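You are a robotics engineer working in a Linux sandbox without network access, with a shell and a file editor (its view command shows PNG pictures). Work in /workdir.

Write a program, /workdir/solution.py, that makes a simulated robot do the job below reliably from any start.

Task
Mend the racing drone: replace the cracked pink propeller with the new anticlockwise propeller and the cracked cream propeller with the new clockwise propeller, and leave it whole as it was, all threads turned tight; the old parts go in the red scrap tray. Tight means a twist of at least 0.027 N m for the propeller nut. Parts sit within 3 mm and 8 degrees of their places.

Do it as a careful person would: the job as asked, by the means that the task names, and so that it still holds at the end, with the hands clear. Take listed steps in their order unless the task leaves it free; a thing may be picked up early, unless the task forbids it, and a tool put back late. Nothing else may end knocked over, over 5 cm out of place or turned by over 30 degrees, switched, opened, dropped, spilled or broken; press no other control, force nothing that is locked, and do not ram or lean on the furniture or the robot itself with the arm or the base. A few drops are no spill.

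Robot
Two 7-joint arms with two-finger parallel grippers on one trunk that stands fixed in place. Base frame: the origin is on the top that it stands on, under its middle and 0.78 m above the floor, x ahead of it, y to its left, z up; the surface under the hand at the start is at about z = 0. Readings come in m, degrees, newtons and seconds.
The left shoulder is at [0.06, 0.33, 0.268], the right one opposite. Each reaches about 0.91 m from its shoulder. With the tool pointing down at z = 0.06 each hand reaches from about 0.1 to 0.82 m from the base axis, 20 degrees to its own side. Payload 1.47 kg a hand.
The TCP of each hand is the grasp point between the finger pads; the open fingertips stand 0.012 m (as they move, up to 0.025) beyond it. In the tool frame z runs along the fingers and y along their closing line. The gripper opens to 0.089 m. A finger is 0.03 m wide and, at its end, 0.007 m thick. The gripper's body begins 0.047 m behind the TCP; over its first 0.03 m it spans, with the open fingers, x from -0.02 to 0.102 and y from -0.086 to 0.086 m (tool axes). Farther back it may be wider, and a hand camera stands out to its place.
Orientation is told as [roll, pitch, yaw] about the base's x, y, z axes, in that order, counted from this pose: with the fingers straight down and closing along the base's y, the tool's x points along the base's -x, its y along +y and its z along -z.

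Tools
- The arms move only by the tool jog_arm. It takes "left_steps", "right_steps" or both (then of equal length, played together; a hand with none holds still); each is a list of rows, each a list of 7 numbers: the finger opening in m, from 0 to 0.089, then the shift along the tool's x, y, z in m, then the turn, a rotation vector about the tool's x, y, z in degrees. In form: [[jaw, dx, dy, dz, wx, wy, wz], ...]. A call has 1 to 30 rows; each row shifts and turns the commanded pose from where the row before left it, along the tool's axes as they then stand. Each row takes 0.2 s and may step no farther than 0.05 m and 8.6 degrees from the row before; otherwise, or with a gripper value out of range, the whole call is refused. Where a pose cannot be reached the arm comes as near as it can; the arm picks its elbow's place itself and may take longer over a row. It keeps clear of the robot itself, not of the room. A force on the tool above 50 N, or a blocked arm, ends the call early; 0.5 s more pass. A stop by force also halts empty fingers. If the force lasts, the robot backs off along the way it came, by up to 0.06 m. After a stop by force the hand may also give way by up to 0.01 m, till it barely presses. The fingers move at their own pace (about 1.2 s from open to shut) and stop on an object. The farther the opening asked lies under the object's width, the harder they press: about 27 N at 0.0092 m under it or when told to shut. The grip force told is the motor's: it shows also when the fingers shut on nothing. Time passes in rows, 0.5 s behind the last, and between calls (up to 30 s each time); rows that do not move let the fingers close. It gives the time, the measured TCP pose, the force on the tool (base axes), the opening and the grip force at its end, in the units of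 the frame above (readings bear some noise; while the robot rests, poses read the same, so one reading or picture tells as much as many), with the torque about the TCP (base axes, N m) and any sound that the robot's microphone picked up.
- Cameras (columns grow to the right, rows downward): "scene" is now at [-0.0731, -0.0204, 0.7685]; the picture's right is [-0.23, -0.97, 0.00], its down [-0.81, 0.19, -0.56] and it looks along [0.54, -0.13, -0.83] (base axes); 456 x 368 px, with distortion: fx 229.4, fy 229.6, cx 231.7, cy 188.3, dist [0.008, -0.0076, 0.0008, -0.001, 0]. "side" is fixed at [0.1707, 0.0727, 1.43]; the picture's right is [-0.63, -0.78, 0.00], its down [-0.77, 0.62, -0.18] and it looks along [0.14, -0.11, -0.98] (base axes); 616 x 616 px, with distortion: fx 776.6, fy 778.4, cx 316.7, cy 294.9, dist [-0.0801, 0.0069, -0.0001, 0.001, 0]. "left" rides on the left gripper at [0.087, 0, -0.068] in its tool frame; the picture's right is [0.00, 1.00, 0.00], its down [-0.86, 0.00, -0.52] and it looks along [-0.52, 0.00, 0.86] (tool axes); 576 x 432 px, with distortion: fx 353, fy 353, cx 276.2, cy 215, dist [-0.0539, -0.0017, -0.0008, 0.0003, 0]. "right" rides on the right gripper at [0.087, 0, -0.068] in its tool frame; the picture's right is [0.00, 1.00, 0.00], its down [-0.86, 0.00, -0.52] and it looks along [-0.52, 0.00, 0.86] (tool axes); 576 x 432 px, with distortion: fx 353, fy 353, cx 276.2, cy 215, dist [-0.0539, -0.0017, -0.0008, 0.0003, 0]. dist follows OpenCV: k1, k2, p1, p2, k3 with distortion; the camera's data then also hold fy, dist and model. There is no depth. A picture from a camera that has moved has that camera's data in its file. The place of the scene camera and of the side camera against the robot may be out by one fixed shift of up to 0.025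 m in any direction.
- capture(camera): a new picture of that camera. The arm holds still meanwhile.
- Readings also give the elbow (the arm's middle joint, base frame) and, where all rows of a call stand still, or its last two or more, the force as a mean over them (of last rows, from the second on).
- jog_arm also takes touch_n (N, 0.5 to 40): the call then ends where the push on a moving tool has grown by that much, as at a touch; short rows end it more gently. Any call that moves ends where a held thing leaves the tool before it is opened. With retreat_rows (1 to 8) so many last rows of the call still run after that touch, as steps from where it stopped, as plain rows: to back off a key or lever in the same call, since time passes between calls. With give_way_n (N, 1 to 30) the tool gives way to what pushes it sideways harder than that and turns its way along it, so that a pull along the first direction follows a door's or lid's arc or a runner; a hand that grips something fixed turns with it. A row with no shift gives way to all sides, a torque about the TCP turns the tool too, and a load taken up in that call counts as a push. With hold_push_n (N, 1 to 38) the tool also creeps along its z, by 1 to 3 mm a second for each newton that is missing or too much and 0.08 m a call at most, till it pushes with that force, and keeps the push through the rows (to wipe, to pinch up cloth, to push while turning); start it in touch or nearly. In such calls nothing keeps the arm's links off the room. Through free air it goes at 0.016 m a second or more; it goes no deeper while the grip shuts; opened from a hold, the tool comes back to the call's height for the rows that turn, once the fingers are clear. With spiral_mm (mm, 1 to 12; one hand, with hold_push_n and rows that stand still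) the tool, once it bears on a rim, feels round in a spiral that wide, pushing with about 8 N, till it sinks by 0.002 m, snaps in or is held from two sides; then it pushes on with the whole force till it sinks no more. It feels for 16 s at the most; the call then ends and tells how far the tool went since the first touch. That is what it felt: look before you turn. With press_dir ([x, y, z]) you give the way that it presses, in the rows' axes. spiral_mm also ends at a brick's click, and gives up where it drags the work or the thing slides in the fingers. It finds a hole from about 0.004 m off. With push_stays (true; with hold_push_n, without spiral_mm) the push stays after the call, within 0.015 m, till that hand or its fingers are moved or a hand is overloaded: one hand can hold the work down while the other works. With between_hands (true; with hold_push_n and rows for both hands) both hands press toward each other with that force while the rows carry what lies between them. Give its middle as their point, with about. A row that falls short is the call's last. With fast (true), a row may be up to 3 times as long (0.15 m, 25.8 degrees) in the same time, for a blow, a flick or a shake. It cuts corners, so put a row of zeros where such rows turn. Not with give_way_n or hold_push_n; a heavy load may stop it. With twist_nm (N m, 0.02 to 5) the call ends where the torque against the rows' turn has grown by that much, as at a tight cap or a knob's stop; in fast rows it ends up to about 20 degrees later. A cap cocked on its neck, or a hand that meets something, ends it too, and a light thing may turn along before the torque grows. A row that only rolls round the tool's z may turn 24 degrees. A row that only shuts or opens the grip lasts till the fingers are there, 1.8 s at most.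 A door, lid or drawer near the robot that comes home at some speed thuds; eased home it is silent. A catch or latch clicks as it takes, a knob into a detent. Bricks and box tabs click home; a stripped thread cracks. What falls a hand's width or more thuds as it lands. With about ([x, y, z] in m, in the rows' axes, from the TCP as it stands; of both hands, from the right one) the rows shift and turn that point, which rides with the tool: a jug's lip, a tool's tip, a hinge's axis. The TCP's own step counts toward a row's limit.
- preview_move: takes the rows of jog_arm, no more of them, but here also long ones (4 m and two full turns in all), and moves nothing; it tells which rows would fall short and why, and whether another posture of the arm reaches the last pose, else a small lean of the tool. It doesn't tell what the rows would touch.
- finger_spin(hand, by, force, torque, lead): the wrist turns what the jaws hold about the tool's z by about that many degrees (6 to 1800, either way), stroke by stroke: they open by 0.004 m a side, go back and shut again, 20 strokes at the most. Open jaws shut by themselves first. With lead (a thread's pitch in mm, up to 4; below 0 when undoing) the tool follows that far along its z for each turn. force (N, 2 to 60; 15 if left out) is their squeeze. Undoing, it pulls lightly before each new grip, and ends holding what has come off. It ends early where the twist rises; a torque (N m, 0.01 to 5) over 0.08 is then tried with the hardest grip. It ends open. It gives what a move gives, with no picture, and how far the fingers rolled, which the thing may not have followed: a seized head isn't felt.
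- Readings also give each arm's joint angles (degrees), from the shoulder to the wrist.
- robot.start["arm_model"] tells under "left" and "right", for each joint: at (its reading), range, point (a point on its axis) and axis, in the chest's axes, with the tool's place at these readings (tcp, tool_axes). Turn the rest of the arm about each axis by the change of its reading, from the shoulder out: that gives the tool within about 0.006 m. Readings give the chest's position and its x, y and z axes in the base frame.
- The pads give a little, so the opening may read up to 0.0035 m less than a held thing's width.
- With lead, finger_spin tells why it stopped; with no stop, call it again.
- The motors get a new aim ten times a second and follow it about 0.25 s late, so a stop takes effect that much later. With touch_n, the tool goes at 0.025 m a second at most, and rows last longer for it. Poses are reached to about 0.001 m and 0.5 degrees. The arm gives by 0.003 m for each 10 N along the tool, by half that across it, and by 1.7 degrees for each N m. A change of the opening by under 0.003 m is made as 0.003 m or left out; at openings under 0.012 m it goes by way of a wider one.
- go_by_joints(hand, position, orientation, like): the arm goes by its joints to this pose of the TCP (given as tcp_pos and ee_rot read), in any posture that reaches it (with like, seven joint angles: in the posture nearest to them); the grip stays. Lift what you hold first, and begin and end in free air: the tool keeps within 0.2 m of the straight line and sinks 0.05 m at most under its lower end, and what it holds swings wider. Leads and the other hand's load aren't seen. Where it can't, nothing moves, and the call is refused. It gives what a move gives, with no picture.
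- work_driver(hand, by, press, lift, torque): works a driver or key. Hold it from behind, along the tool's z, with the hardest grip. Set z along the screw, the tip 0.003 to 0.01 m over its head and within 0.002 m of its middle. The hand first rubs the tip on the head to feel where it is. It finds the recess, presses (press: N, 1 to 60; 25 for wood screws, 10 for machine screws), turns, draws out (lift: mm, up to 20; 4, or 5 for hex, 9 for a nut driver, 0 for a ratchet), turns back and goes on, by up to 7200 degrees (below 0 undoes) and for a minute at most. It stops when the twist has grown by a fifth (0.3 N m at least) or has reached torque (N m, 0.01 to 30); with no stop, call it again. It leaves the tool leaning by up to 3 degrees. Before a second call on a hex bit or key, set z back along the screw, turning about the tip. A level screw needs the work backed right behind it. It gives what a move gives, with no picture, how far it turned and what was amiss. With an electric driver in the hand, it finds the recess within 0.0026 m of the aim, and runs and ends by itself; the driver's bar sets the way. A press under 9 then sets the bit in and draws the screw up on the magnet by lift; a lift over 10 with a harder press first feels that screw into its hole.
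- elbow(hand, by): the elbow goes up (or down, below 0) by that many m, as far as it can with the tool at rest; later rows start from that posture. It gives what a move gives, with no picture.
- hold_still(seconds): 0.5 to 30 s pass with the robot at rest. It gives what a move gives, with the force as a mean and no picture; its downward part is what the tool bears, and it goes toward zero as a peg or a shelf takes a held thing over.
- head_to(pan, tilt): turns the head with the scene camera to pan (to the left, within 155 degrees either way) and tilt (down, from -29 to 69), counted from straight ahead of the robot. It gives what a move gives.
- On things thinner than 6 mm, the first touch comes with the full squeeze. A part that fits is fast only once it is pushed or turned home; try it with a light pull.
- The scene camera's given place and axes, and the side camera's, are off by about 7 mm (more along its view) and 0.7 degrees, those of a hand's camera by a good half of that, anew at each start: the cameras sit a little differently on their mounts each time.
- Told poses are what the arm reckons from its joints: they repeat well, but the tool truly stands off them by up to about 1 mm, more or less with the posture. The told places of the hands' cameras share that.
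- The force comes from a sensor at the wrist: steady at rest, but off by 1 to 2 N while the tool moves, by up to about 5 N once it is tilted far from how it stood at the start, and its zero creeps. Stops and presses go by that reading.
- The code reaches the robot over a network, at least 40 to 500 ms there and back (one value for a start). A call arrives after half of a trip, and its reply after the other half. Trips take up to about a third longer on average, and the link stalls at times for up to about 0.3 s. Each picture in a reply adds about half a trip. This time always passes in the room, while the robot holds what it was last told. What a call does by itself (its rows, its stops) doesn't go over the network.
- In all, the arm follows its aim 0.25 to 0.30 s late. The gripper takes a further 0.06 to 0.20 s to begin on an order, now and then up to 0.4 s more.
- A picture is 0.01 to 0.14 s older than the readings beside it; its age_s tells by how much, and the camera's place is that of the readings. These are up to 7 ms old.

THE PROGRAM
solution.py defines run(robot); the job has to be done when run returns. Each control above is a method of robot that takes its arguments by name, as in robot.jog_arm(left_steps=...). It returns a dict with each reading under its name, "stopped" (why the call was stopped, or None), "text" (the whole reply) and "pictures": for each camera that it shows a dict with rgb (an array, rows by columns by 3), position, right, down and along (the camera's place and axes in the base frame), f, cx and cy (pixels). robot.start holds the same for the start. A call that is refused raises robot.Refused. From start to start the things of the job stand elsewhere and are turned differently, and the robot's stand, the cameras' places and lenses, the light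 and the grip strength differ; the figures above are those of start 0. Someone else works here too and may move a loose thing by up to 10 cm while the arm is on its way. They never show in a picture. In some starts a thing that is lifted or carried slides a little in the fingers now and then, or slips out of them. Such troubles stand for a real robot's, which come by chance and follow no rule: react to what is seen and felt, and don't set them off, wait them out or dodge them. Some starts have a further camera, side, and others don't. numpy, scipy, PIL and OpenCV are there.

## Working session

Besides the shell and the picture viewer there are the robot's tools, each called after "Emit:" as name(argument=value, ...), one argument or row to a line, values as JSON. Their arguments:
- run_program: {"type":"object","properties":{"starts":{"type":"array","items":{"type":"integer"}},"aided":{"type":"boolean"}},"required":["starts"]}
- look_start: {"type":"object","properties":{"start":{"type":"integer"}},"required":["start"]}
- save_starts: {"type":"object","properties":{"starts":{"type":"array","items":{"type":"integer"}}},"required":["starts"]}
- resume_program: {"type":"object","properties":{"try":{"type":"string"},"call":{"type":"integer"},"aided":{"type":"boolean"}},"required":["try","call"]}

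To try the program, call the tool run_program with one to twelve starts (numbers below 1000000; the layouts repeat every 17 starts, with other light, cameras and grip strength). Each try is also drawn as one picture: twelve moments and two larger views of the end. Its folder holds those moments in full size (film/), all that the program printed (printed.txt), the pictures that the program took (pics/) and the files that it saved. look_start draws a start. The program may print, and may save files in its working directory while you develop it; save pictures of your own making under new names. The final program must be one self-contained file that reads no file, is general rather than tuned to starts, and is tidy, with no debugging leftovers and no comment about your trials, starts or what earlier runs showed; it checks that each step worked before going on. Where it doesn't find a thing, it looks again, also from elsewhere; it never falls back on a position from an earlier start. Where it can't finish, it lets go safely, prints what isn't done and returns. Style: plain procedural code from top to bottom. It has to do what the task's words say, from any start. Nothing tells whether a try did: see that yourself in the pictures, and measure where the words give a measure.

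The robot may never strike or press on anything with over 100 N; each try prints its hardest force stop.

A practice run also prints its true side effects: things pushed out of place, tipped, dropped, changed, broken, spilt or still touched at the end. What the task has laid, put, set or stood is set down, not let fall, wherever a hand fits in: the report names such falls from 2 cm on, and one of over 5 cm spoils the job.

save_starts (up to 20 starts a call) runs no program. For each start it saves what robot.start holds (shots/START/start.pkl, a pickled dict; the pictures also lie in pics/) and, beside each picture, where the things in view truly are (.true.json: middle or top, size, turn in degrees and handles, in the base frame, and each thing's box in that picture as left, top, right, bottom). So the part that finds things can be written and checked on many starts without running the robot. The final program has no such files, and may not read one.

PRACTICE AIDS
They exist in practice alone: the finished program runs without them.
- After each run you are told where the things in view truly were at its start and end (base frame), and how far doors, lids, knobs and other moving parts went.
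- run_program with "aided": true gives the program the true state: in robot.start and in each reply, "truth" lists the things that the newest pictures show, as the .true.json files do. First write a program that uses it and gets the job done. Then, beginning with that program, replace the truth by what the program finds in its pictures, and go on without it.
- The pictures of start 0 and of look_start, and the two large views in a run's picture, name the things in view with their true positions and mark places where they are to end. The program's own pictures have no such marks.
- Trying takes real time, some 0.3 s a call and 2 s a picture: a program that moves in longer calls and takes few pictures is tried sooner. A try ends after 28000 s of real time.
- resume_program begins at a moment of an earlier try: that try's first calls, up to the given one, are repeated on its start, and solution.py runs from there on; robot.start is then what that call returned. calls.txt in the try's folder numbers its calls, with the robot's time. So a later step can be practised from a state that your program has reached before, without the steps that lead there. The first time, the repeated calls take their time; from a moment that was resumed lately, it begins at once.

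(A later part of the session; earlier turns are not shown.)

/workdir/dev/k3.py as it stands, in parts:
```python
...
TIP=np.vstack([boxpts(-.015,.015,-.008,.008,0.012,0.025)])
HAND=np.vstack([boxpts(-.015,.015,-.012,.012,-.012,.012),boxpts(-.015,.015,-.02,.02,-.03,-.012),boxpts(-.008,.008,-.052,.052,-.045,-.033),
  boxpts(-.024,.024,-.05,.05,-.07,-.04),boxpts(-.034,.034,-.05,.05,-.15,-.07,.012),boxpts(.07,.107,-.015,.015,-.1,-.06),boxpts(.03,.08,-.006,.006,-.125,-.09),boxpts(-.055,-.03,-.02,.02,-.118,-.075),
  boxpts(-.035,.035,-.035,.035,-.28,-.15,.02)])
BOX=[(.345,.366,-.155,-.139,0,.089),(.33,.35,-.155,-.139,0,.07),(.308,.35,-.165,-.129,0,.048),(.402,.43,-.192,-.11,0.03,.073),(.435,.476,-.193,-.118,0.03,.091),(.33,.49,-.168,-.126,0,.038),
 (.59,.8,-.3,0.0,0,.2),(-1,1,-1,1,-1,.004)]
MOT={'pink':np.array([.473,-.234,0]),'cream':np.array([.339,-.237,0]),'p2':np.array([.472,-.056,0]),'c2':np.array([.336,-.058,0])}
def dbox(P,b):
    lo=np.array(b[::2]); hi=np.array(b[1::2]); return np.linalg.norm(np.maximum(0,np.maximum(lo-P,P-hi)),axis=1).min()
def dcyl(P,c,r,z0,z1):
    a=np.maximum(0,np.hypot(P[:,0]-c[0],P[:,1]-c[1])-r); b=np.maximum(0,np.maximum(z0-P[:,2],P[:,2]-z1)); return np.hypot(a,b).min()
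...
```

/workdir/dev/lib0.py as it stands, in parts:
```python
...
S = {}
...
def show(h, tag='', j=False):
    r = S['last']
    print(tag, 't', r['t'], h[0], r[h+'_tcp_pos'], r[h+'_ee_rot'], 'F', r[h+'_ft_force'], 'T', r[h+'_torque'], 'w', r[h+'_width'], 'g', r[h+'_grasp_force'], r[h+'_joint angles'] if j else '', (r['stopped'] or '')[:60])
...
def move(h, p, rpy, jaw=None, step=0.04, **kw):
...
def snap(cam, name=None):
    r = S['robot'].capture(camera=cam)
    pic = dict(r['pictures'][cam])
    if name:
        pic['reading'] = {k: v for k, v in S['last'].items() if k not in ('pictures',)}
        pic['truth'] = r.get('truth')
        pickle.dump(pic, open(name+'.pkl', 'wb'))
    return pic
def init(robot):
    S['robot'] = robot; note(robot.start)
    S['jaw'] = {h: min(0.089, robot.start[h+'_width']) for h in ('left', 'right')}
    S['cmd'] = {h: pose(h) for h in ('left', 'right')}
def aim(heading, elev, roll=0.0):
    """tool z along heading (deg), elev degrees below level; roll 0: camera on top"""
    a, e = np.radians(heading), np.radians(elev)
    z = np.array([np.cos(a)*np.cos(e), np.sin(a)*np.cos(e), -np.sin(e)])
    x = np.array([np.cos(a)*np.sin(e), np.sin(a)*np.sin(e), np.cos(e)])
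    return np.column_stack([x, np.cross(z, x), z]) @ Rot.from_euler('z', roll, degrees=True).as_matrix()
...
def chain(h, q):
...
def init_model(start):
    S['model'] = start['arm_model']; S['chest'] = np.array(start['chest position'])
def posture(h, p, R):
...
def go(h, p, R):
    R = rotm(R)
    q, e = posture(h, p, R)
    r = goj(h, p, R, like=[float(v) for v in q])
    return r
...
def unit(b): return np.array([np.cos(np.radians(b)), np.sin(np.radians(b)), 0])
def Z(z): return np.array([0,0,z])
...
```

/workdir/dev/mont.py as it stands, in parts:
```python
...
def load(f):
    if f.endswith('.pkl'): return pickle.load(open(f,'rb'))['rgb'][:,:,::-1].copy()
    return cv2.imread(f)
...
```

```bash
cd /workdir; cat > dev/k5.py <<'E'
import sys; sys.path.insert(0,'dev')
from k3 import *
import k3
from scipy.optimize import minimize
k3.BOX[6]=(.6,.8,-.3,0.0,0,.03)
def clear2(name,th,r,hd,e,roll,tz):
    M=MOT[name]; R=aim(hd,e,roll); p=M+r*unit(th)+Z(tz)-0.025*R[:,2]
    P=HAND@R.T+p; T=TIP@R.T+p; A=np.vstack([P,T])
    d={'drone':min(dbox(A,b) for b in k3.BOX)}
    d['right']=min(dcyl(A,M,.026,.04,.08),dcyl(A,M,.034,.075,.1),dcyl(A,M,.06,.095,.35))
    d['mot']=min(min(dcyl(A,MOT[k],.015,0,.039),dcyl(A,MOT[k],.005,0,.047)) for k in MOT if k!=name)
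    d['disc']=min(dcyl(P,MOT[k],.065,.03,.04) for k in MOT if k!=name)
    return d
if __name__=='__main__':
  rng=np.random.default_rng(0)
  for name,hds in (('pink',(-130,-120,-115,-110)),('cream',(-60,-55,-50,-45))):
   for hd in hds:
    for lo,hi in ((-180,-100),(-100,-20),(-20,20),(20,100),(100,180)):
      def f(x):
        if not lo<=x[2]<=hi: return 0
        d=clear2(name,x[0],0.056,hd,x[1],x[2],0.029); return -min(d.values())
      X=np.c_[hd+180+rng.uniform(-70,70,300),rng.uniform(20,70,300),rng.uniform(lo,hi,300)]
      v=np.array([f(x) for x in X]); i=np.argmin(v)
      o=minimize(f,X[i],method='Nelder-Mead',options=dict(maxfev=150,initial_simplex=X[i]+np.vstack([np.zeros(3),np.diag([6,4,10])])))
      x=o.x
      if o.fun<-0.011: print(name,hd,round(-o.fun,4),x.round(0),{k:round(float(v),3) for k,v in clear2(name,x[0],0.056,hd,x[1],x[2],0.029).items()})
E
time python3 dev/k5.py; python3 - <<'E'
import pickle
st=pickle.load(open('/workdir/shots/0/start.pkl','rb')); print(st['arm_model']['left']['range'])
E
```

```text
pink -130 0.0112 [  39.   37. -103.] {'drone': 0.011, 'right': 0.011, 'mot': 0.069, 'disc': 0.023}
pink -130 0.0138 [ 47.  37. -63.] {'drone': 0.014, 'right': 0.014, 'mot': 0.062, 'disc': 0.023}
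pink -130 0.0111 [ 53.  32. -12.] {'drone': 0.011, 'right': 0.011, 'mot': 0.047, 'disc': 0.011}
pink -130 0.0133 [15. 41. 53.] {'drone': 0.013, 'right': 0.013, 'mot': 0.084, 'disc': 0.038}
pink -130 0.0119 [ 49.  36. 100.] {'drone': 0.012, 'right': 0.012, 'mot': 0.012, 'disc': 0.012}
pink -120 0.0128 [ 44.  37. -54.] {'drone': 0.013, 'right': 0.013, 'mot': 0.05, 'disc': 0.013}
pink -120 0.0116 [ 36.  37. -20.] {'drone': 0.012, 'right': 0.012, 'mot': 0.055, 'disc': 0.017}
pink -120 0.0135 [23. 37. 60.] {'drone': 0.014, 'right': 0.014, 'mot': 0.062, 'disc': 0.021}
pink -115 0.0114 [  29.   35. -106.] {'drone': 0.011, 'right': 0.011, 'mot': 0.051, 'disc': 0.011}
pink -115 0.0131 [ 42.  33. -72.] {'drone': 0.013, 'right': 0.013, 'mot': 0.04, 'disc': 0.013}
pink -115 0.0111 [35. 32. -9.] {'drone': 0.011, 'right': 0.011, 'mot': 0.042, 'disc': 0.011}
pink -115 0.0133 [31. 41. 52.] {'drone': 0.013, 'right': 0.013, 'mot': 0.058, 'disc': 0.016}
pink -115 0.0116 [ 31.  46. 174.] {'drone': 0.012, 'right': 0.012, 'mot': 0.06, 'disc': 0.018}
pink -110 0.0112 [ 29.  37. -20.] {'drone': 0.011, 'right': 0.011, 'mot': 0.05, 'disc': 0.011}
pink -110 0.0133 [29. 40. 55.] {'drone': 0.013, 'right': 0.013, 'mot': 0.053, 'disc': 0.013}
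cream -60 0.0141 [ 151.   47. -178.] {'drone': 0.014, 'right': 0.014, 'mot': 0.065, 'disc': 0.027}
cream -60 0.0144 [152.  34. -69.] {'drone': 0.014, 'right': 0.014, 'mot': 0.055, 'disc': 0.014}
cream -60 0.0118 [156.  39.  20.] {'drone': 0.012, 'right': 0.012, 'mot': 0.064, 'disc': 0.024}
cream -60 0.0133 [141.  33.  75.] {'drone': 0.013, 'right': 0.013, 'mot': 0.047, 'disc': 0.016}
cream -60 0.0144 [152.  34. 111.] {'drone': 0.014, 'right': 0.014, 'mot': 0.055, 'disc': 0.014}
cream -55 0.0153 [ 146.   50. -180.] {'drone': 0.015, 'right': 0.015, 'mot': 0.068, 'disc': 0.027}
cream -55 0.0152 [147.  35. -73.] {'drone': 0.015, 'right': 0.015, 'mot': 0.055, 'disc': 0.015}
cream -55 0.0116 [152.  37.  20.] {'drone': 0.012, 'right': 0.012, 'mot': 0.065, 'disc': 0.028}
cream -55 0.014 [145.  34. 100.] {'drone': 0.014, 'right': 0.014, 'mot': 0.061, 'disc': 0.014}
cream -55 0.0152 [146.  50. 179.] {'drone': 0.015, 'right': 0.015, 'mot': 0.068, 'disc': 0.026}
cream -50 0.0156 [ 139.   51. -180.] {'drone': 0.016, 'right': 0.016, 'mot': 0.066, 'disc': 0.027}
cream -50 0.0152 [147.  35. -74.] {'drone': 0.015, 'right': 0.015, 'mot': 0.052, 'disc': 0.022}
cream -50 0.0121 [148.  30.  -0.] {'drone': 0.012, 'right': 0.013, 'mot': 0.066, 'disc': 0.017}
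cream -50 0.0145 [137.  34.  88.] {'drone': 0.014, 'right': 0.014, 'mot': 0.059, 'disc': 0.025}
cream -50 0.0156 [139.  51. 180.] {'drone': 0.016, 'right': 0.016, 'mot': 0.066, 'disc': 0.027}
cream -45 0.0156 [ 136.   51. -180.] {'drone': 0.016, 'right': 0.016, 'mot': 0.067, 'disc': 0.027}
cream -45 0.0152 [151.  35. -74.] {'drone': 0.015, 'right': 0.015, 'mot': 0.053, 'disc': 0.034}
cream -45 0.0122 [145.  31.  -0.] {'drone': 0.012, 'right': 0.012, 'mot': 0.07, 'disc': 0.02}
cream -45 0.0147 [136.  34.  90.] {'drone': 0.015, 'right': 0.015, 'mot': 0.066, 'disc': 0.03}
cream -45 0.0156 [136.  51. 180.] {'drone': 0.016, 'right': 0.016, 'mot': 0.067, 'disc': 0.027}
[[-175.0, 175.0], [-116.0, 118.0], [-175.0, 175.0], [-3.0, 181.0], [-175.0, 175.0], [-95.0, 178.0], [-175.0, 175.0]]
real	0m17.127s
user	0m17.265s
sys	0m0.052s
```

```bash
cd /workdir; cat > dev/k6.py <<'E'
import sys; sys.path.insert(0,'dev')
from k3 import *
np.set_printoptions(suppress=True,linewidth=200)
LAY=[(0,0),(0,-.1),(-.05,.05),(-.05,-.15)]
for name,th,hd,e,roll in (('cream',146,-55,50,180),('cream',147,-55,35,-73),('cream',145,-55,34,100),('pink',31,-115,46,174),('pink',31,-115,41,52),('pink',42,-115,33,-72)):
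    print(name,th,hd,e,roll)
    for d in LAY:
        M=MOT[name]+[d[0],d[1],0]; R=aim(hd,e,roll); p=M+0.056*unit(th)+Z(0.029)-0.025*R[:,2]
        q,err=posture('left',p,R)
        tp,tR,pts,ax=chain('left',q)
        print('   ',d,q.round(0),round(err,4),'elbow',pts[3].round(2),'j6',pts[5].round(2),'j7',pts[6].round(2))
E
python3 dev/k6.py
```

```text
cream 146 -55 50 180
    (0, 0) [  90.   31.  -18.  135.   14.  -23. -172.] 0.0 elbow [0.08 0.14 0.49] j6 [ 0.17 -0.01  0.19] j7 [ 0.23 -0.11  0.16]
    (0, -0.1) [  95.   42.  -24.  114.    8.  -10. -161.] 0.0 elbow [0.06 0.1  0.45] j6 [ 0.18 -0.1   0.19] j7 [ 0.23 -0.21  0.16]
    (-0.05, 0.05) [ 100.   25.  -20.  147.   20.  -29. -172.] 0.0005 elbow [0.05 0.16 0.51] j6 [0.12 0.04 0.19] j7 [ 0.18 -0.06  0.16]
    (-0.05, -0.15) [ 102.   47.  -29.  104.  -10.   -3. -137.] 0.0 elbow [0.03 0.08 0.43] j6 [ 0.16 -0.15  0.2 ] j7 [ 0.18 -0.26  0.16]
cream 147 -55 35 -73
    (0, 0) [ 74.  40.   3. 136.  23. -52.  69.] 0.0 elbow [0.12 0.11 0.46] j6 [0.14 0.01 0.12] j7 [ 0.21 -0.09  0.13]
    (0, -0.1) [ 81.  48.   0. 114.  35. -39.  60.] 0.0 elbow [0.1  0.08 0.43] j6 [ 0.13 -0.1   0.12] j7 [ 0.21 -0.19  0.13]
    (-0.05, 0.05) [ 78.  37.   5. 147.  28. -60.  72.] 0.0 elbow [0.1  0.11 0.47] j6 [0.09 0.06 0.12] j7 [ 0.16 -0.04  0.13]
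    (-0.05, -0.15) [ 90.  54.  -1. 100.  53. -35.  48.] 0.0 elbow [0.06 0.06 0.4 ] j6 [ 0.07 -0.16  0.13] j7 [ 0.16 -0.24  0.13]
cream 145 -55 34 100
    (0, 0) [  74.   41.    3.  136.   23.  -54. -104.] 0.0 elbow [0.12 0.11 0.46] j6 [0.14 0.01 0.12] j7 [ 0.21 -0.09  0.13]
    (0, -0.1) [  80.   49.    1.  114.   34.  -41. -113.] 0.0 elbow [0.1  0.08 0.42] j6 [ 0.13 -0.1   0.12] j7 [ 0.21 -0.19  0.13]
    (-0.05, 0.05) [  78.   38.    5.  147.   27.  -62. -100.] 0.0 elbow [0.1  0.11 0.47] j6 [0.09 0.06 0.12] j7 [ 0.16 -0.04  0.13]
    (-0.05, -0.15) [  88.   54.    2.  100.   52.  -37. -126.] 0.0 elbow [0.07 0.06 0.4 ] j6 [ 0.06 -0.16  0.12] j7 [ 0.16 -0.24  0.13]
pink 31 -115 46 174
    (0, 0) [31. 55. 10. 74. 47. 52. 77.] 0.0 elbow [0.29 0.18 0.39] j6 [ 0.53 -0.02  0.24] j7 [ 0.57 -0.1   0.15]
    (0, -0.1) [38. 75. 13. 40. 35. 58. 94.] 0.0 elbow [0.29 0.14 0.3 ] j6 [ 0.53 -0.1   0.23] j7 [ 0.57 -0.2   0.15]
    (-0.05, 0.05) [32. 42.  6. 96. 57. 49. 66.] 0.0 elbow [0.26 0.2  0.45] j6 [0.48 0.02 0.25] j7 [ 0.52 -0.05  0.15]
    (-0.05, -0.15) [44. 75. 14. 41. 35. 53. 98.] 0.0 elbow [0.26 0.12 0.3 ] j6 [ 0.48 -0.15  0.22] j7 [ 0.52 -0.25  0.15]
pink 31 -115 41 52
    (0, 0) [  29.   56.   10.   74.   52.   54. -166.] 0.0 elbow [0.29 0.19 0.39] j6 [ 0.54 -0.01  0.23] j7 [ 0.58 -0.09  0.14]
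    (0, -0.1) [  36.   75.   15.   43.   40.   57. -149.] 0.0 elbow [0.29 0.14 0.3 ] j6 [ 0.54 -0.09  0.21] j7 [ 0.58 -0.19  0.14]
    (-0.05, 0.05) [  22.   44.   16.   96.   55.   48. -172.] 0.0145 elbow [0.28 0.22 0.44] j6 [0.49 0.03 0.24] j7 [ 0.53 -0.04  0.14]
    (-0.05, -0.15) [  42.   74.   16.   44.   40.   51. -146.] 0.0 elbow [0.27 0.12 0.3 ] j6 [ 0.49 -0.14  0.21] j7 [ 0.53 -0.24  0.14]
pink 42 -115 33 -72
    (0, 0) [ 26.  57.  11.  77.  61.  58. -51.] 0.0 elbow [0.3  0.2  0.39] j6 [0.54 0.02 0.21] j7 [ 0.58 -0.06  0.12]
    (0, -0.1) [ 33.  72.  17.  51.  50.  56. -36.] 0.0 elbow [0.3  0.16 0.31] j6 [ 0.54 -0.07  0.2 ] j7 [ 0.58 -0.16  0.12]
    (-0.05, 0.05) [ 28.  45.   5.  97.  70.  58. -62.] 0.0 elbow [0.27 0.21 0.44] j6 [0.5  0.06 0.22] j7 [ 0.53 -0.01  0.12]
    (-0.05, -0.15) [ 38.  71.  18.  53.  52.  50. -34.] 0.0 elbow [0.28 0.14 0.32] j6 [ 0.49 -0.12  0.19] j7 [ 0.53 -0.21  0.12]
```

```bash
cd /workdir; cat dev/e10.py dev/e11.py dev/e12.py | cut -c1-220; cat runs/011_start0/printed.txt | cut -c1-220; cat runs/012_start0/printed.txt | cut -c1-200 | tail -32
```

```text
def run(robot):
    init(robot); init_model(robot.start)
    h='left'
    H = np.array([0.5092,0.2703,0]); b=148.0
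    u = unit(b); yaw=b-90
    go(h, H+[0,0,0.12], [0,0,yaw]); show(h,'',True)
    C = H+0.025*u
    move(h, C+Z(0.06), [0,0,yaw]); still(); tr(h,'anticl',H,'p0')
    move(h, C+Z(0.033), [0,0,yaw], step=0.002, touch_n=1.5); show(h); tr(h,'anticl',H,'p1')
    for w in (0.085,0.081,0.077,0.073,0.069):
        grip(h, w); show(h,'grip'); tr(h,'anticl',H)
    move(h, C+Z(0.06), [0,0,yaw], step=0.002); show(h,'lift'); tr(h,'anticl',H,'p2')
    still(10); show(h,'wait'); tr(h,'anticl',H)
    P = np.array([0.42,0.10,0])
    move(h, P+Z(0.06), [0,0,yaw], step=0.02); show(h,'carry'); tr(h,'anticl',P,'p3')
    still(20); show(h,'wait'); tr(h,'anticl',P)
    move(h, P+Z(0.01), [0,0,yaw], step=0.002, touch_n=2); show(h,'down'); tr(h,'anticl',P)
    grip(h, 0.089); move(h, P+Z(0.06), [0,0,yaw]); tr(h,'anticl',P,'p4')
def run(robot):
    init(robot); init_model(robot.start)
    h='right'; S['jaw'][h]=0.004; S['jaw']['left']=0
    M = np.array([0.339,-0.237,0])
    show(h); tr(h,'nut',M)
    move(h, M+Z(0.082), [0,0,220], step=0.002, touch_n=1.5); show(h,'lift'); tr(h,'nut',M,'n0')
    pl, Rl = pose('left')
    move('left', pl - 0.05*Rl[:,2]+[0,0,0.02], Rl)
    move('left', pl - 0.05*Rl[:,2]+[0,0.15,0.12], Rl)
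    N = np.array([0.41,-0.335,0])
    move(h, N+Z(0.082), [0,0,160], step=0.02)
    move(h, N+Z(0.04), [0,0,160], step=0.02)
    move(h, N+Z(0.02), [0,0,160], step=0.001, touch_n=1.5); show(h,'down'); tr(h,'nut',N,'n1')
    grip(h,0.018); move(h, N+Z(0.09), [0,0,160]); tr(h,'nut',N,'n2')
    grip(h,0.089)
    b = -20+37.3-120   # blade pointing away from the frame
    u = unit(b); yaw=b-90+360
    C = M+0.027*u
    move(h, C+Z(0.09), [0,0,yaw]); show(h,'',True); tr(h,'cream',M,'o0')
    move(h, C+Z(0.06), [0,0,yaw]);
    move(h, C+Z(0.045), [0,0,yaw], step=0.002, touch_n=1.5); show(h); tr(h,'cream',M,'o1')
    grip(h,0.072); show(h,'grip'); tr(h,'cream',M)
    for z in (0.047,0.049,0.052,0.056,0.060,0.07):
        move(h, C+Z(z), [0,0,yaw], step=0.002); show(h,'lift'); tr(h,'cream',M)
    tr(h,'cream',M,'o2')
    T = np.array([0.295,-0.505,0])+0.027*u
    move(h, T+Z(0.07), [0,0,yaw], step=0.02)
    move(h, T+Z(0.01), [0,0,yaw], step=0.002, touch_n=1.5); show(h,'down'); tr(h,'cream',T,'o3')
    grip(h,0.089); move(h, T+Z(0.12), [0,0,yaw]); tr(h,'cream',T,'o4')
    move(h, M+Z(0.12), [0,0,yaw]); tr(h,'motor',M,'o5')
    move(h, M+Z(0.08), [0,0,yaw]); tr(h,'motor',M,'o6')
    move(h, M+Z(0.15), [0,0,yaw])
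    go('left', [0.3,0.35,0.25], [0,0,90]); show('left','',True)
    H = np.array([0.5575,0.1351,0]); u=unit(240); yaw=150
    C = H+0.027*u
    move(h, C+Z(0.13), [0,0,yaw]); show(h,'',True)
    move(h, C+Z(0.06), [0,0,yaw]); show(h,'',True)
    move(h, C+Z(0.034), [0,0,yaw], step=0.002, touch_n=1.5); show(h); tr(h,'clockwise p',H)
    grip(h,0.072); show(h,'grip'); tr(h,'clockwise p',H)
    move(h, C+Z(0.06), [0,0,yaw], step=0.004); move(h, C+Z(0.13), [0,0,yaw]); tr(h,'clockwise p',H,'q0')
    b=-20+37.3-120; u = unit(b); yaw=b-90+360
    C = M+0.027*u
    move(h, C+Z(0.13), [0,0,yaw]); move(h, C+Z(0.068), [0,0,yaw]); still(); show(h); tr(h,'clockwise p',M,'q1')
def run(robot):
    init(robot); init_model(robot.start)
    h='right'; S['jaw'][h]=0.072; S['jaw']['left']=0
    M = np.array([0.339,-0.239,0])
    p,R = pose(h); C=np.array([p[0]-0.0005,p[1]-0.0005,0])
    for i in range(4):
        r=move(h, C+Z(0.040), R, step=0.001, touch_n=[1.5,2,3,4][i]); show(h,'down'); tr(h,'clockwise p',M,'i%d'%i)
        if r['right_tcp_pos'][2]<0.047 and r['right_ft_force'][2]>4: break
    grip(h,0.089); show(h,'open'); tr(h,'clockwise p',M)
    move(h, C+Z(0.09), R); tr(h,'clockwise p',M,'i5')
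    N = np.array([0.41,-0.3355,0])
    grip(h,0.018)
    move(h, N+Z(0.09), [0,0,160]); move(h, N+Z(0.04), [0,0,160]);  move(h, N+Z(0.0305), [0,0,160], step=0.002, touch_n=1.5)
    grip(h,0.004); show(h,'grip'); tr(h,'nut',N)
    move(h, N+Z(0.085), [0,0,160], step=0.01); move(h, M+Z(0.085), [0,0,220], step=0.02); still(); show(h); tr(h,'nut',M,'i6')
 t 1.8 l [0.5091, 0.2705, 0.1199] [0.1, 0.2, 58.2] F [0.4, -0.2, 0.1] T [0.04, 0.07, 0.0] w 0.0889 g 0.0 [9.7, 5.6, -2.2, 129.5, 0.5, 45.1, -114.7] 
      [([0.52, 0.27, 0.024], -70.0, [0.02, 0.028], 0)]
 t 7.6 l [0.4879, 0.2832, 0.0332] [0.1, 0.1, 58.1] F [0.1, -0.4, 0.1] T [0.05, 0.0, 0.0] w 0.0889 g 0.0  
      [([0.52, 0.27, 0.024], -70.0, [0.02, 0.028], 0)]
grip t 9.2 l [0.488, 0.2832, 0.0332] [0.1, 0.1, 58.1] F [0.1, -0.2, 0.2] T [0.01, 0.01, 0.0] w 0.0848 g 0.0  
      [([0.52, 0.27, 0.024], -70.0, [0.02, 0.028], 0)]
grip t 10.8 l [0.488, 0.2832, 0.0332] [0.1, 0.1, 58.1] F [0.2, -0.3, 0.2] T [0.03, 0.02, 0.0] w 0.0809 g 0.0  
      [([0.52, 0.27, 0.024], -70.0, [0.02, 0.028], 0)]
grip t 12.4 l [0.4879, 0.2832, 0.0333] [0.1, 0.1, 58.1] F [-0.1, 0.0, 0.3] T [0.01, 0.01, 0.0] w 0.0775 g 1.4  
      [([0.522, 0.269, 0.025], -71.0, [0.019, 0.03], 1)]
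grip t 13.7 l [0.4879, 0.2833, 0.0335] [0.1, 0.1, 58.1] F [-0.4, 0.1, 1.0] T [0.02, 0.01, 0.0] w 0.0772 g 16.3  
      [([0.522, 0.269, 0.025], -71.0, [0.019, 0.03], 1)]
grip t 15.3 l [0.4879, 0.2833, 0.0336] [0.1, 0.1, 58.1] F [0.2, 0.0, 0.4] T [0.01, 0.04, 0.0] w 0.0772 g 20.8  
      [([0.522, 0.269, 0.025], -71.0, [0.019, 0.03], 1)]
lift t 18.9 l [0.4878, 0.2834, 0.0601] [0.0, 0.1, 58.1] F [0.3, 0.1, -0.1] T [-0.01, 0.06, -0.01] w 0.0772 g 21.0  
      [([0.521, 0.269, 0.051], -71.0, [0.045, 0.057], 1)]
wait t 29.7 l [0.4877, 0.2834, 0.06] [0.1, 0.1, 58.1] F [0.0, -0.1, 0.0] T [0.01, 0.01, -0.01] w 0.0772 g 21.1  
      [([0.521, 0.269, 0.051], -71.0, [0.045, 0.057], 1)]
carry t 32.5 l [0.4203, 0.0991, 0.0598] [0.1, 0.0, 58.1] F [0.7, -0.2, -0.1] T [0.03, 0.12, 0.0] w 0.0772 g 20.4  
      [([0.454, 0.085, 0.051], -71.0, [0.045, 0.056], 1)]
wait t 53.3 l [0.4203, 0.0996, 0.0598] [0.1, 0.1, 58.1] F [0.4, -0.1, -0.1] T [0.01, 0.09, 0.0] w 0.0772 g 20.8  
      [([0.454, 0.085, 0.051], -71.0, [0.045, 0.056], 1)]
down t 58.8 l [0.4203, 0.0995, 0.017] [0.1, 0.1, 58.1] F [-0.1, 0.3, 0.7] T [0.0, 0.04, 0.0] w 0.0772 g 20.7  stopped in row 23 (left hand): the force on the tool changed
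      [([0.454, 0.085, 0.008], -71.0, [0.003, 0.014], 1)]
      [([0.454, 0.085, 0.005], -71.0, [-0.007, 0.017], 6)]
 t 168.3 r [0.3328, -0.2626, 0.0446] [0.1, -0.2, 167.2] F [0.0, 0.0, 0.1] T [0.01, 0.0, 0.0] w 0.0889 g 0.1  
      [([0.34, -0.226, 0.035], -54.0, [0.031, 0.039], 0)]
grip t 170.6 r [0.3334, -0.2622, 0.0452] [0.0, -0.1, 167.3] F [-0.1, 3.5, 2.5] T [-0.03, 0.04, 0.03] w 0.0793 g 16.0  
      [([0.34, -0.226, 0.035], -55.0, [0.031, 0.039], 0)]
lift t 171.8 r [0.3327, -0.2635, 0.0455] [0.1, -0.2, 167.2] F [0.3, 0.6, -2.1] T [-0.07, 0.0, 0.0] w 0.0793 g 15.6  
      [([0.339, -0.228, 0.035], -55.0, [0.031, 0.039], 0)]
lift t 173.0 r [0.3339, -0.263, 0.0489] [0.0, -0.1, 167.2] F [-0.3, -0.2, -0.1] T [-0.02, -0.01, 0.0] w 0.0793 g 16.2  
      [([0.34, -0.227, 0.038], -55.0, [0.034, 0.043], 0)]
lift t 174.3 r [0.3332, -0.2629, 0.0517] [0.1, -0.1, 167.2] F [-0.3, 0.3, -0.4] T [-0.05, -0.05, 0.0] w 0.0793 g 16.0  
      [([0.34, -0.227, 0.041], -55.0, [0.037, 0.045], 0)]
lift t 175.7 r [0.3332, -0.2631, 0.0555] [0.1, -0.1, 167.2] F [-0.1, 0.0, -0.3] T [0.0, -0.03, -0.01] w 0.0793 g 15.8  
      [([0.34, -0.227, 0.045], -55.0, [0.041, 0.049], 0)]
lift t 176.9 r [0.3332, -0.263, 0.0596] [0.0, -0.1, 167.2] F [-0.5, 0.0, -0.1] T [0.0, -0.07, -0.01] w 0.0793 g 16.2  
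      [([0.34, -0.227, 0.049], -55.0, [0.045, 0.053], 0)]
lift t 179.0 r [0.3327, -0.2629, 0.0692] [0.0, -0.1, 167.2] F [0.1, 0.2, -0.3] T [-0.03, 0.01, -0.01] w 0.0793 g 16.0  
      [([0.339, -0.227, 0.059], -55.0, [0.054, 0.063], 0)]
      [([0.339, -0.227, 0.059], -55.0, [0.055, 0.063], 0)]
down t 187.5 r [0.2879, -0.5318, 0.0333] [0.1, -0.1, 167.2] F [-0.1, -0.6, 1.0] T [-0.05, 0.0, 0.0] w 0.0793 g 16.2  stopped in row 21 (right hand): the force on the tool change
      [([0.295, -0.496, 0.023], -55.0, [0.018, 0.027], 0)]
      [([0.296, -0.497, 0.008], -57.0, [0.004, 0.012], 0)]
      [([0.339, -0.239, 0.022], 33.9, None, None)]
      [([0.339, -0.239, 0.022], 33.9, None, None)]
 t 200.6 l [0.3001, 0.3495, 0.2496] [0.1, 0.0, 89.9] F [0.5, -0.6, 0.0] T [0.09, 0.09, -0.01] w 0.0 g 21.9 [-3.2, -48.8, -1.1, 152.2, -0.9, 76.7, -93.8] 
 t 203.4 r [0.5443, 0.1127, 0.1314] [0.2, 0.1, 149.9] F [0.3, 0.2, 0.1] T [-0.02, 0.03, -0.01] w 0.0889 g 0.0 [31.0, 43.8, 17.6, 71.4, -13.3, 66.9, 79.4] 
 t 204.5 r [0.5439, 0.1131, 0.0615] [0.0, 0.0, 150.0] F [-0.1, 0.5, 0.4] T [-0.07, -0.03, -0.01] w 0.0889 g 0.1 [31.3, 48.4, 16.3, 75.5, -14.3, 58.1, 79.9] 
 t 207.8 r [0.5437, 0.1126, 0.0351] [0.0, -0.1, 150.0] F [-0.1, 0.1, -0.1] T [0.0, -0.01, 0.0] w 0.0889 g 0.1  
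      [([0.561, 0.146, 0.024], -70.0, [0.02, 0.028], 0)]
grip t 210.0 r [0.5438, 0.1126, 0.0352] [-0.1, -0.1, 150.0] F [-0.3, 0.1, 0.3] T [-0.02, -0.04, 0.0] w 0.0788 g 16.3  
      [([0.561, 0.145, 0.024], -72.0, [0.017, 0.031], 2)]
      [([0.561, 0.145, 0.12], -72.0, [0.112, 0.127], 2)]
 t 218.8 r [0.3326, -0.2622, 0.0686] [0.1, 0.0, 167.1] F [0.0, 0.1, 0.0] T [-0.01, -0.01, 0.0] w 0.0788 g 16.2  
      [([0.34, -0.227, 0.057], -54.0, [0.05, 0.065], 2)]
```

```bash
cd /workdir; python3 dev/mont.py runs/012_start0/*.pkl -c 4 -s 0.8
```

```text
(no output)
```

View /workdir/view/m.png

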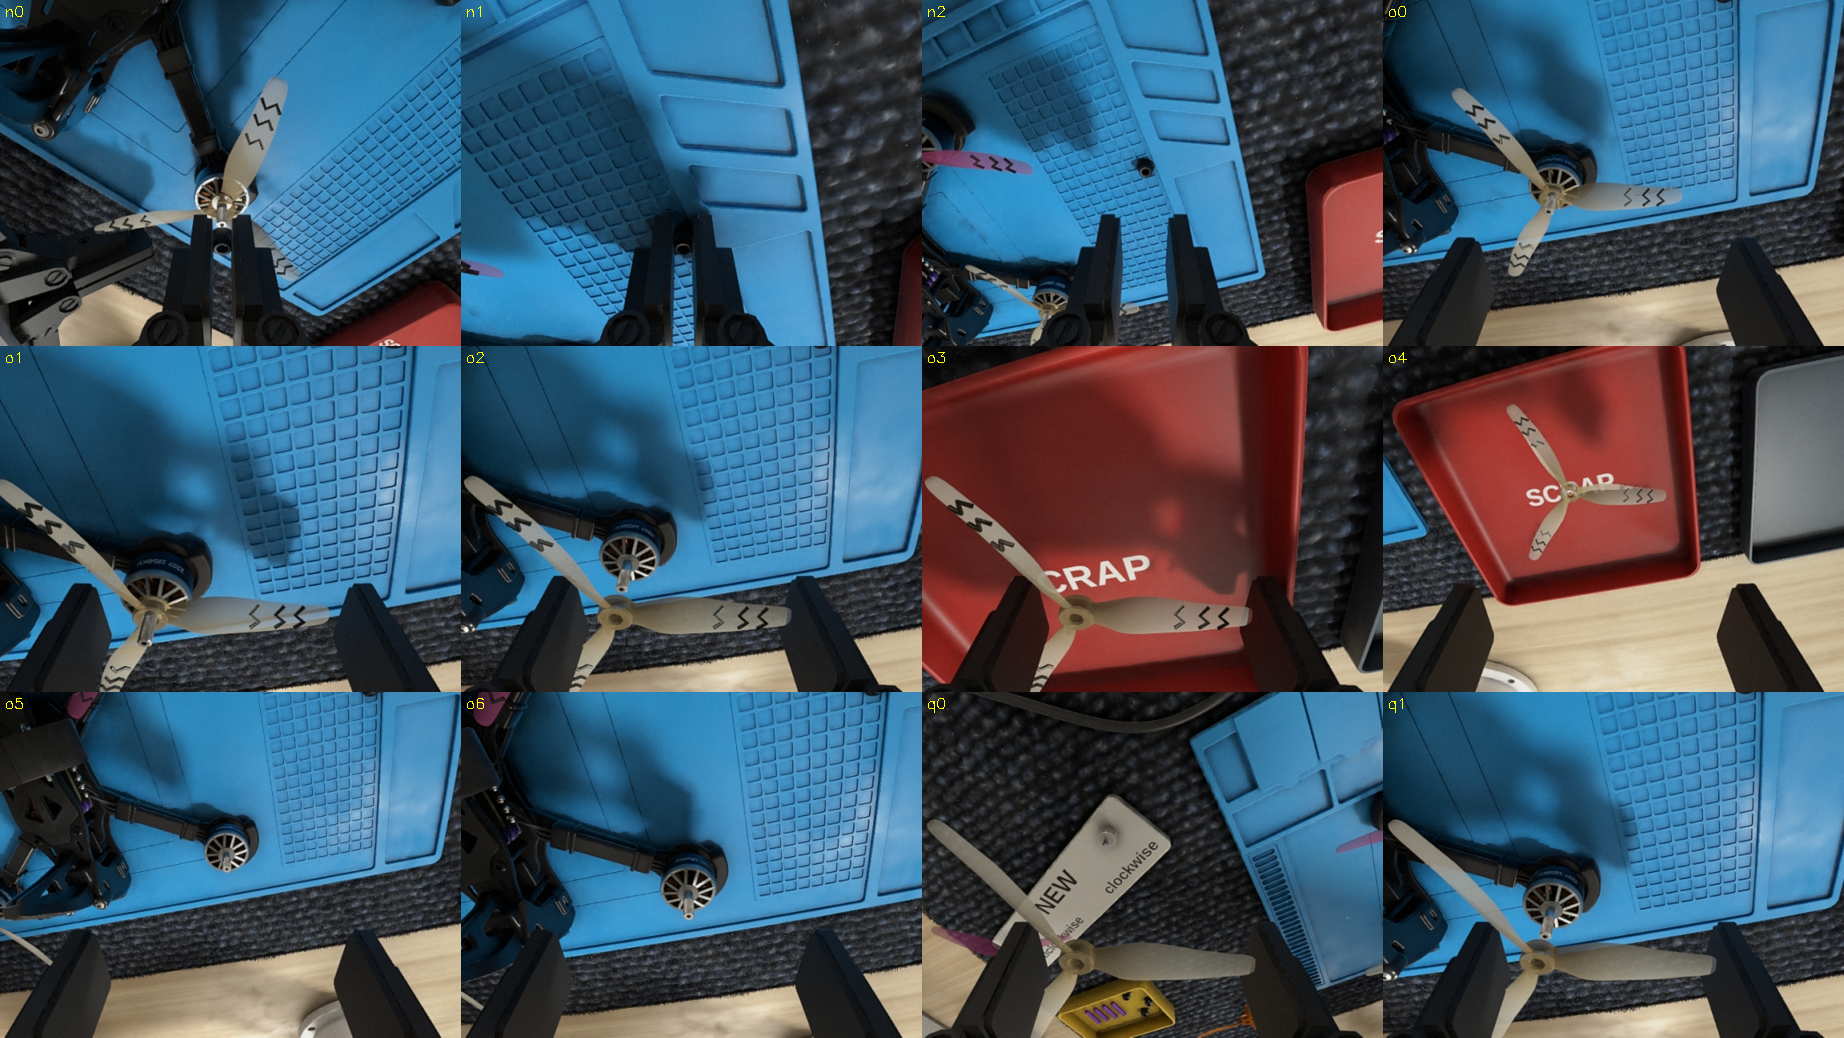

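```bash
cd /workdir; python3 - <<'E'
import json,glob,pickle
import numpy as np
for s in range(17):
    st=pickle.load(open(f'shots/{s}/start.pkl','rb'))
    T={}
    for f in glob.glob(f'shots/{s}/pics/*.true.json'):
        d=json.load(open(f))
        for t in (d if isinstance(d,list) else d.get('things',d)):
            if 'centre' in t and 'clockwise' in t['name'] and t['centre'][2]<0.03: T[t['name'][:4]]=(t['centre'][:2],t['yaw'])
    print(s,st['left_tcp_pos'],st['left_ee_rot'][2],st['right_tcp_pos'],st['right_ee_rot'][2],st['head pan, tilt'],T)
p=st['pictures']['right']; print({k:v for k,v in p.items() if k!='rgb'})
E
python3 dev/mont.py shots/{3,8,12,14,16,9}/pics/*side.png -c 3
```

```text
0 [0.4621, 0.0167, 0.3694] -0.1 [0.4022, -0.4732, 0.3086] 0.0 [-13.2, 56.2] {'anti': ([0.52, 0.27], -70.0), 'cloc': ([0.561, 0.146], -70.0)}
1 [0.4622, -0.0233, 0.3114] 0.0 [0.4305, -0.445, 0.3558] 0.0 [-19.5, 55.4] {'anti': ([0.552, 0.17], -73.0), 'cloc': ([0.588, 0.044], -73.0)}
2 [0.4626, -0.0177, 0.3113] 0.0 [0.2208, -0.6964, 0.2808] 0.1 [-11.2, 56.0] {'anti': ([0.51, 0.273], -68.0), 'cloc': ([0.556, 0.151], -68.0)}
3 [0.3855, -0.0687, 0.3488] 0.0 [0.444, -0.4605, 0.3359] 0.1 [-20.4, 58.3] {'anti': ([0.504, 0.221], -103.0), 'cloc': ([0.471, 0.095], -103.0)}
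4 [0.3914, -0.018, 0.3196] 0.0 [0.411, -0.411, 0.2919] 0.0 [-15.7, 59.4] {'anti': ([0.429, 0.264], -87.0), 'cloc': ([0.433, 0.133], -87.0)}
5 [0.4628, 0.0024, 0.3671] 0.0 [0.3597, -0.394, 0.3173] 0.2 [-10.8, 56.5] {'anti': ([0.514, 0.279], -64.0), 'cloc': ([0.569, 0.16], -64.0)}
6 [0.4629, -0.0126, 0.3526] 0.0 [0.3385, -0.4598, 0.3759] 0.0 [-20.3, 55.0] {'anti': ([0.5, 0.169], -90.0), 'cloc': ([0.498, 0.038], -90.0)}
7 [0.3176, -0.042, 0.3762] 0.0 [0.3959, -0.4139, 0.3292] 0.1 [-18.9, 55.8] {'anti': ([0.527, 0.221], -100.0), 'cloc': ([0.502, 0.093], -100.0)}
8 [0.3913, 0.0185, 0.361] 0.0 [0.4195, -0.3293, 0.293] 0.1 [-7.6, 59.7] {'anti': ([0.485, 0.321], -102.0), 'cloc': ([0.455, 0.194], -102.0)}
9 [0.3875, -0.0554, 0.3179] -0.1 [0.3887, -0.53, 0.3709] -0.1 [-18.9, 56.0] {'anti': ([0.553, 0.236], -87.0), 'cloc': ([0.557, 0.105], -87.0)}
10 [0.3186, -0.0332, 0.3767] 0.0 [0.4419, -0.464, 0.2773] -0.1 [-14.4, 56.4] {'anti': ([0.508, 0.272], -59.0), 'cloc': ([0.574, 0.158], -59.0)}
11 [0.4888, -0.0341, 0.3208] 0.0 [0.3812, -0.4972, 0.3054] -0.1 [-18.8, 56.1] {'anti': ([0.506, 0.226], -85.0), 'cloc': ([0.514, 0.095], -85.0)}
12 [0.4628, -0.0163, 0.3477] 0.1 [0.3598, -0.5187, 0.314] 0.1 [-24.5, 55.9] {'anti': ([0.554, 0.169], -102.0), 'cloc': ([0.523, 0.042], -102.0)}
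13 [0.4625, 0.0056, 0.2685] 0.0 [0.4722, -0.4446, 0.2823] 0.0 [-15.1, 56.7] {'anti': ([0.486, 0.276], -81.0), 'cloc': ([0.505, 0.147], -81.0)}
14 [0.3892, -0.039, 0.2954] -0.2 [0.3491, -0.4658, 0.2775] 0.0 [-21.1, 57.4] {'anti': ([0.479, 0.174], -63.0), 'cloc': ([0.537, 0.056], -63.0)}
15 [0.3186, -0.0323, 0.3701] 0.0 [0.4121, -0.4906, 0.2908] 0.3 [-17.2, 56.0] {'anti': ([0.548, 0.231], -90.0), 'cloc': ([0.545, 0.1], -90.0)}
16 [0.3898, -0.0406, 0.3241] 0.1 [0.4203, -0.4538, 0.3719] 0.0 [-25.4, 56.8] {'anti': ([0.451, 0.123], -70.0), 'cloc': ([0.491, -0.001], -70.0)}
{'position': array([ 0.3326, -0.4542,  0.4384]), 'right': array([ 2.0e-04,  1.0e+00, -1.7e-03]), 'down': array([8.559e-01, 6.000e-04, 5.171e-01]), 'along': array([ 0.5171, -0.0015, -0.8559]), 'f': 353.0, 'cx': 276.2, 'cy': 215.0, 'fy': 353.0, 'dist': array([-0.0539, -0.0017, -0.0008,  0.0003,  0.    ]), 'model': 'radial', 'age_s': 0.037}
```

View /workdir/view/m.png

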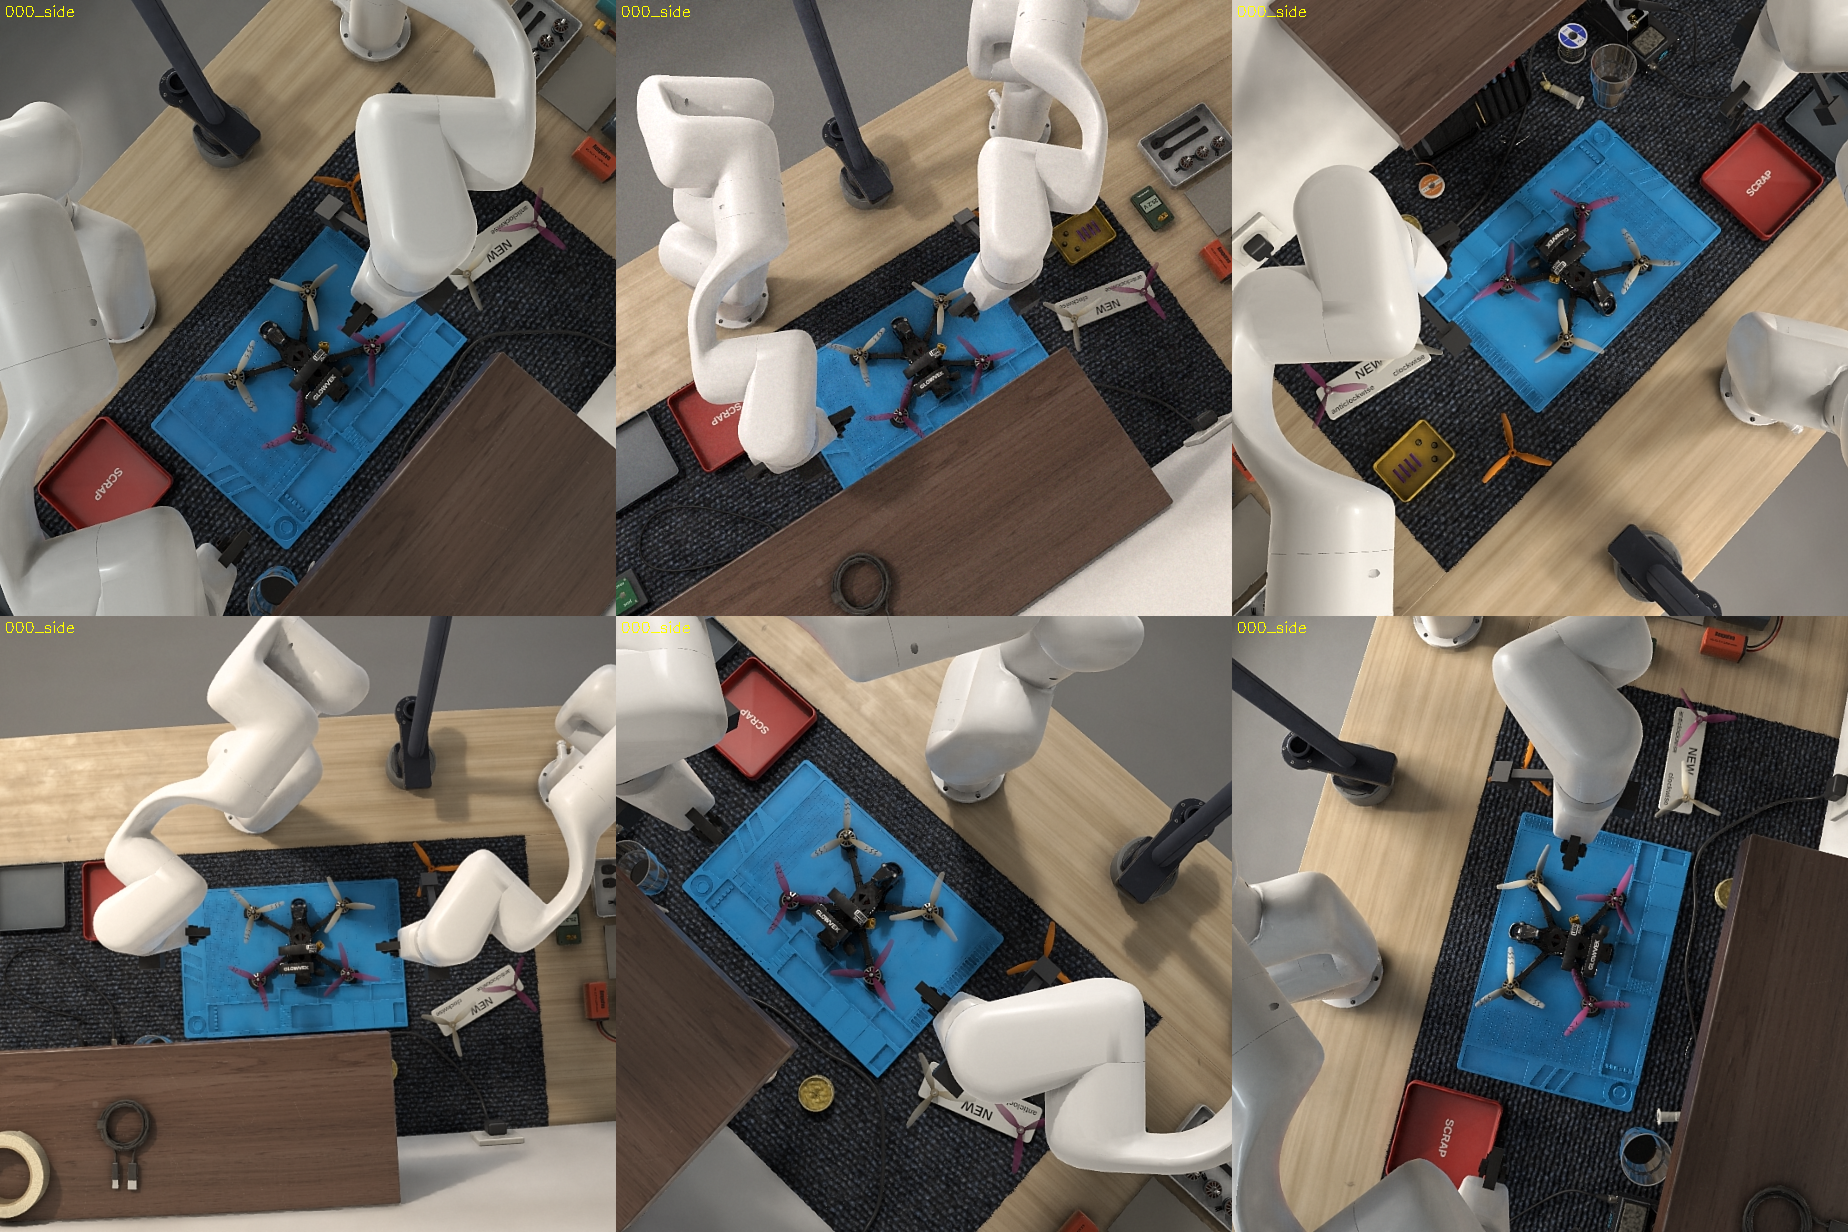

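```bash
cd /workdir; cat >> dev/lib0.py <<'E'
CAM = np.array([0.087,0,-0.068])
def bearing(p, h='right'): return np.degrees(np.arctan2(p[1]+(0.33 if h=='right' else -0.33), p[0]-0.06))
def overhead(c, height, heading):
    R = aim(heading, 58.8); return np.array([c[0],c[1],height]) - R @ CAM, R
def find(truth, name): return [t for t in truth if t['name']==name and 'centre' in t]
E
cat > dev/e23.py <<'E'
def run(robot):
    init(robot); init_model(robot.start)
    T = robot.start['truth']
    pk = np.array(find(T,'cracked pink propeller')[0]['centre'])
    off = np.round((pk-[0.483,-0.238,0.035])/0.05)*0.05
    PK = off+[0.473,-0.234,0]; CR = off+[0.339,-0.237,0]; C = off+[0.42,-0.16,0]
    pickle.dump(off, open('off.pkl','wb'))
    pickle.dump(robot.start['pictures']['scene'], open('scene0.pkl','wb'))
    go('left', [0.2,0.55,0.25], [0,0,150])
    h='right'
    p,R = overhead(C, 0.34, bearing(C)); go(h,p,R); snap(h,'survey')
    K = CR+[0.03,-0.03,0]; b = bearing(K)
    S['jaw'][h]=0.03
    move(h, K+Z(0.13), [0,0,b+180]); snap(h,'k0')
    for i,a in enumerate((270,90)):
        if a==90: move(h, K+Z(0.13), [0,0,b+180])
        move(h, K+Z(0.13), [0,0,b+a]); snap(h,'k%d'%(i+1))
    move(h, K+[0.0,-0.06,0.17], [0,0,b+135]); snap(h,'k3')
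    for n,M,hd in (('p',PK,75),('c',CR,40)):
        b = bearing(M)
        p,R = overhead(M, 0.215, hd); move(h,p,R); snap(h,n+'top')
        move(h, M+Z(0.11), [0,0,b+180]); 
        move(h, M+Z(0.085), [0,0,b+160]); snap(h,n+'v0')
        move(h, M+Z(0.085), [0,0,b+50]); snap(h,n+'v1')
        move(h, M+Z(0.14), [0,0,b+140]); 
    Tr = off+[0.295,-0.505,0]
    S['jaw'][h]=0.089
    p,R = overhead(Tr, 0.30, bearing(Tr)-60); go(h,p,R); snap(h,'tray'); show(h,'tray',True)
    St = off+[0.48,0.19,0]
    p,R = overhead(St, 0.34, bearing(St)); go(h,p,R); pic=snap(h,'stand'); show(h,'stand',True)
    for n,name in (('np','anticlockwise propeller'),('nc','clockwise propeller')):
        c = [t for t in find(pic['truth'],name) if t['centre'][2]<0.03]
        if not c: print('not seen', name); continue
        c = np.array(c[0]['centre'])
        p,R = overhead(c, 0.19, bearing(c)); move(h,p,R); snap(h,n); show(h,n,True)
        move(h,p-Z(0.02),R); pic=snap(h,n+'2')
E
cat dev/lib0.py dev/e23.py > solution.py
```

```text
(no output)
```

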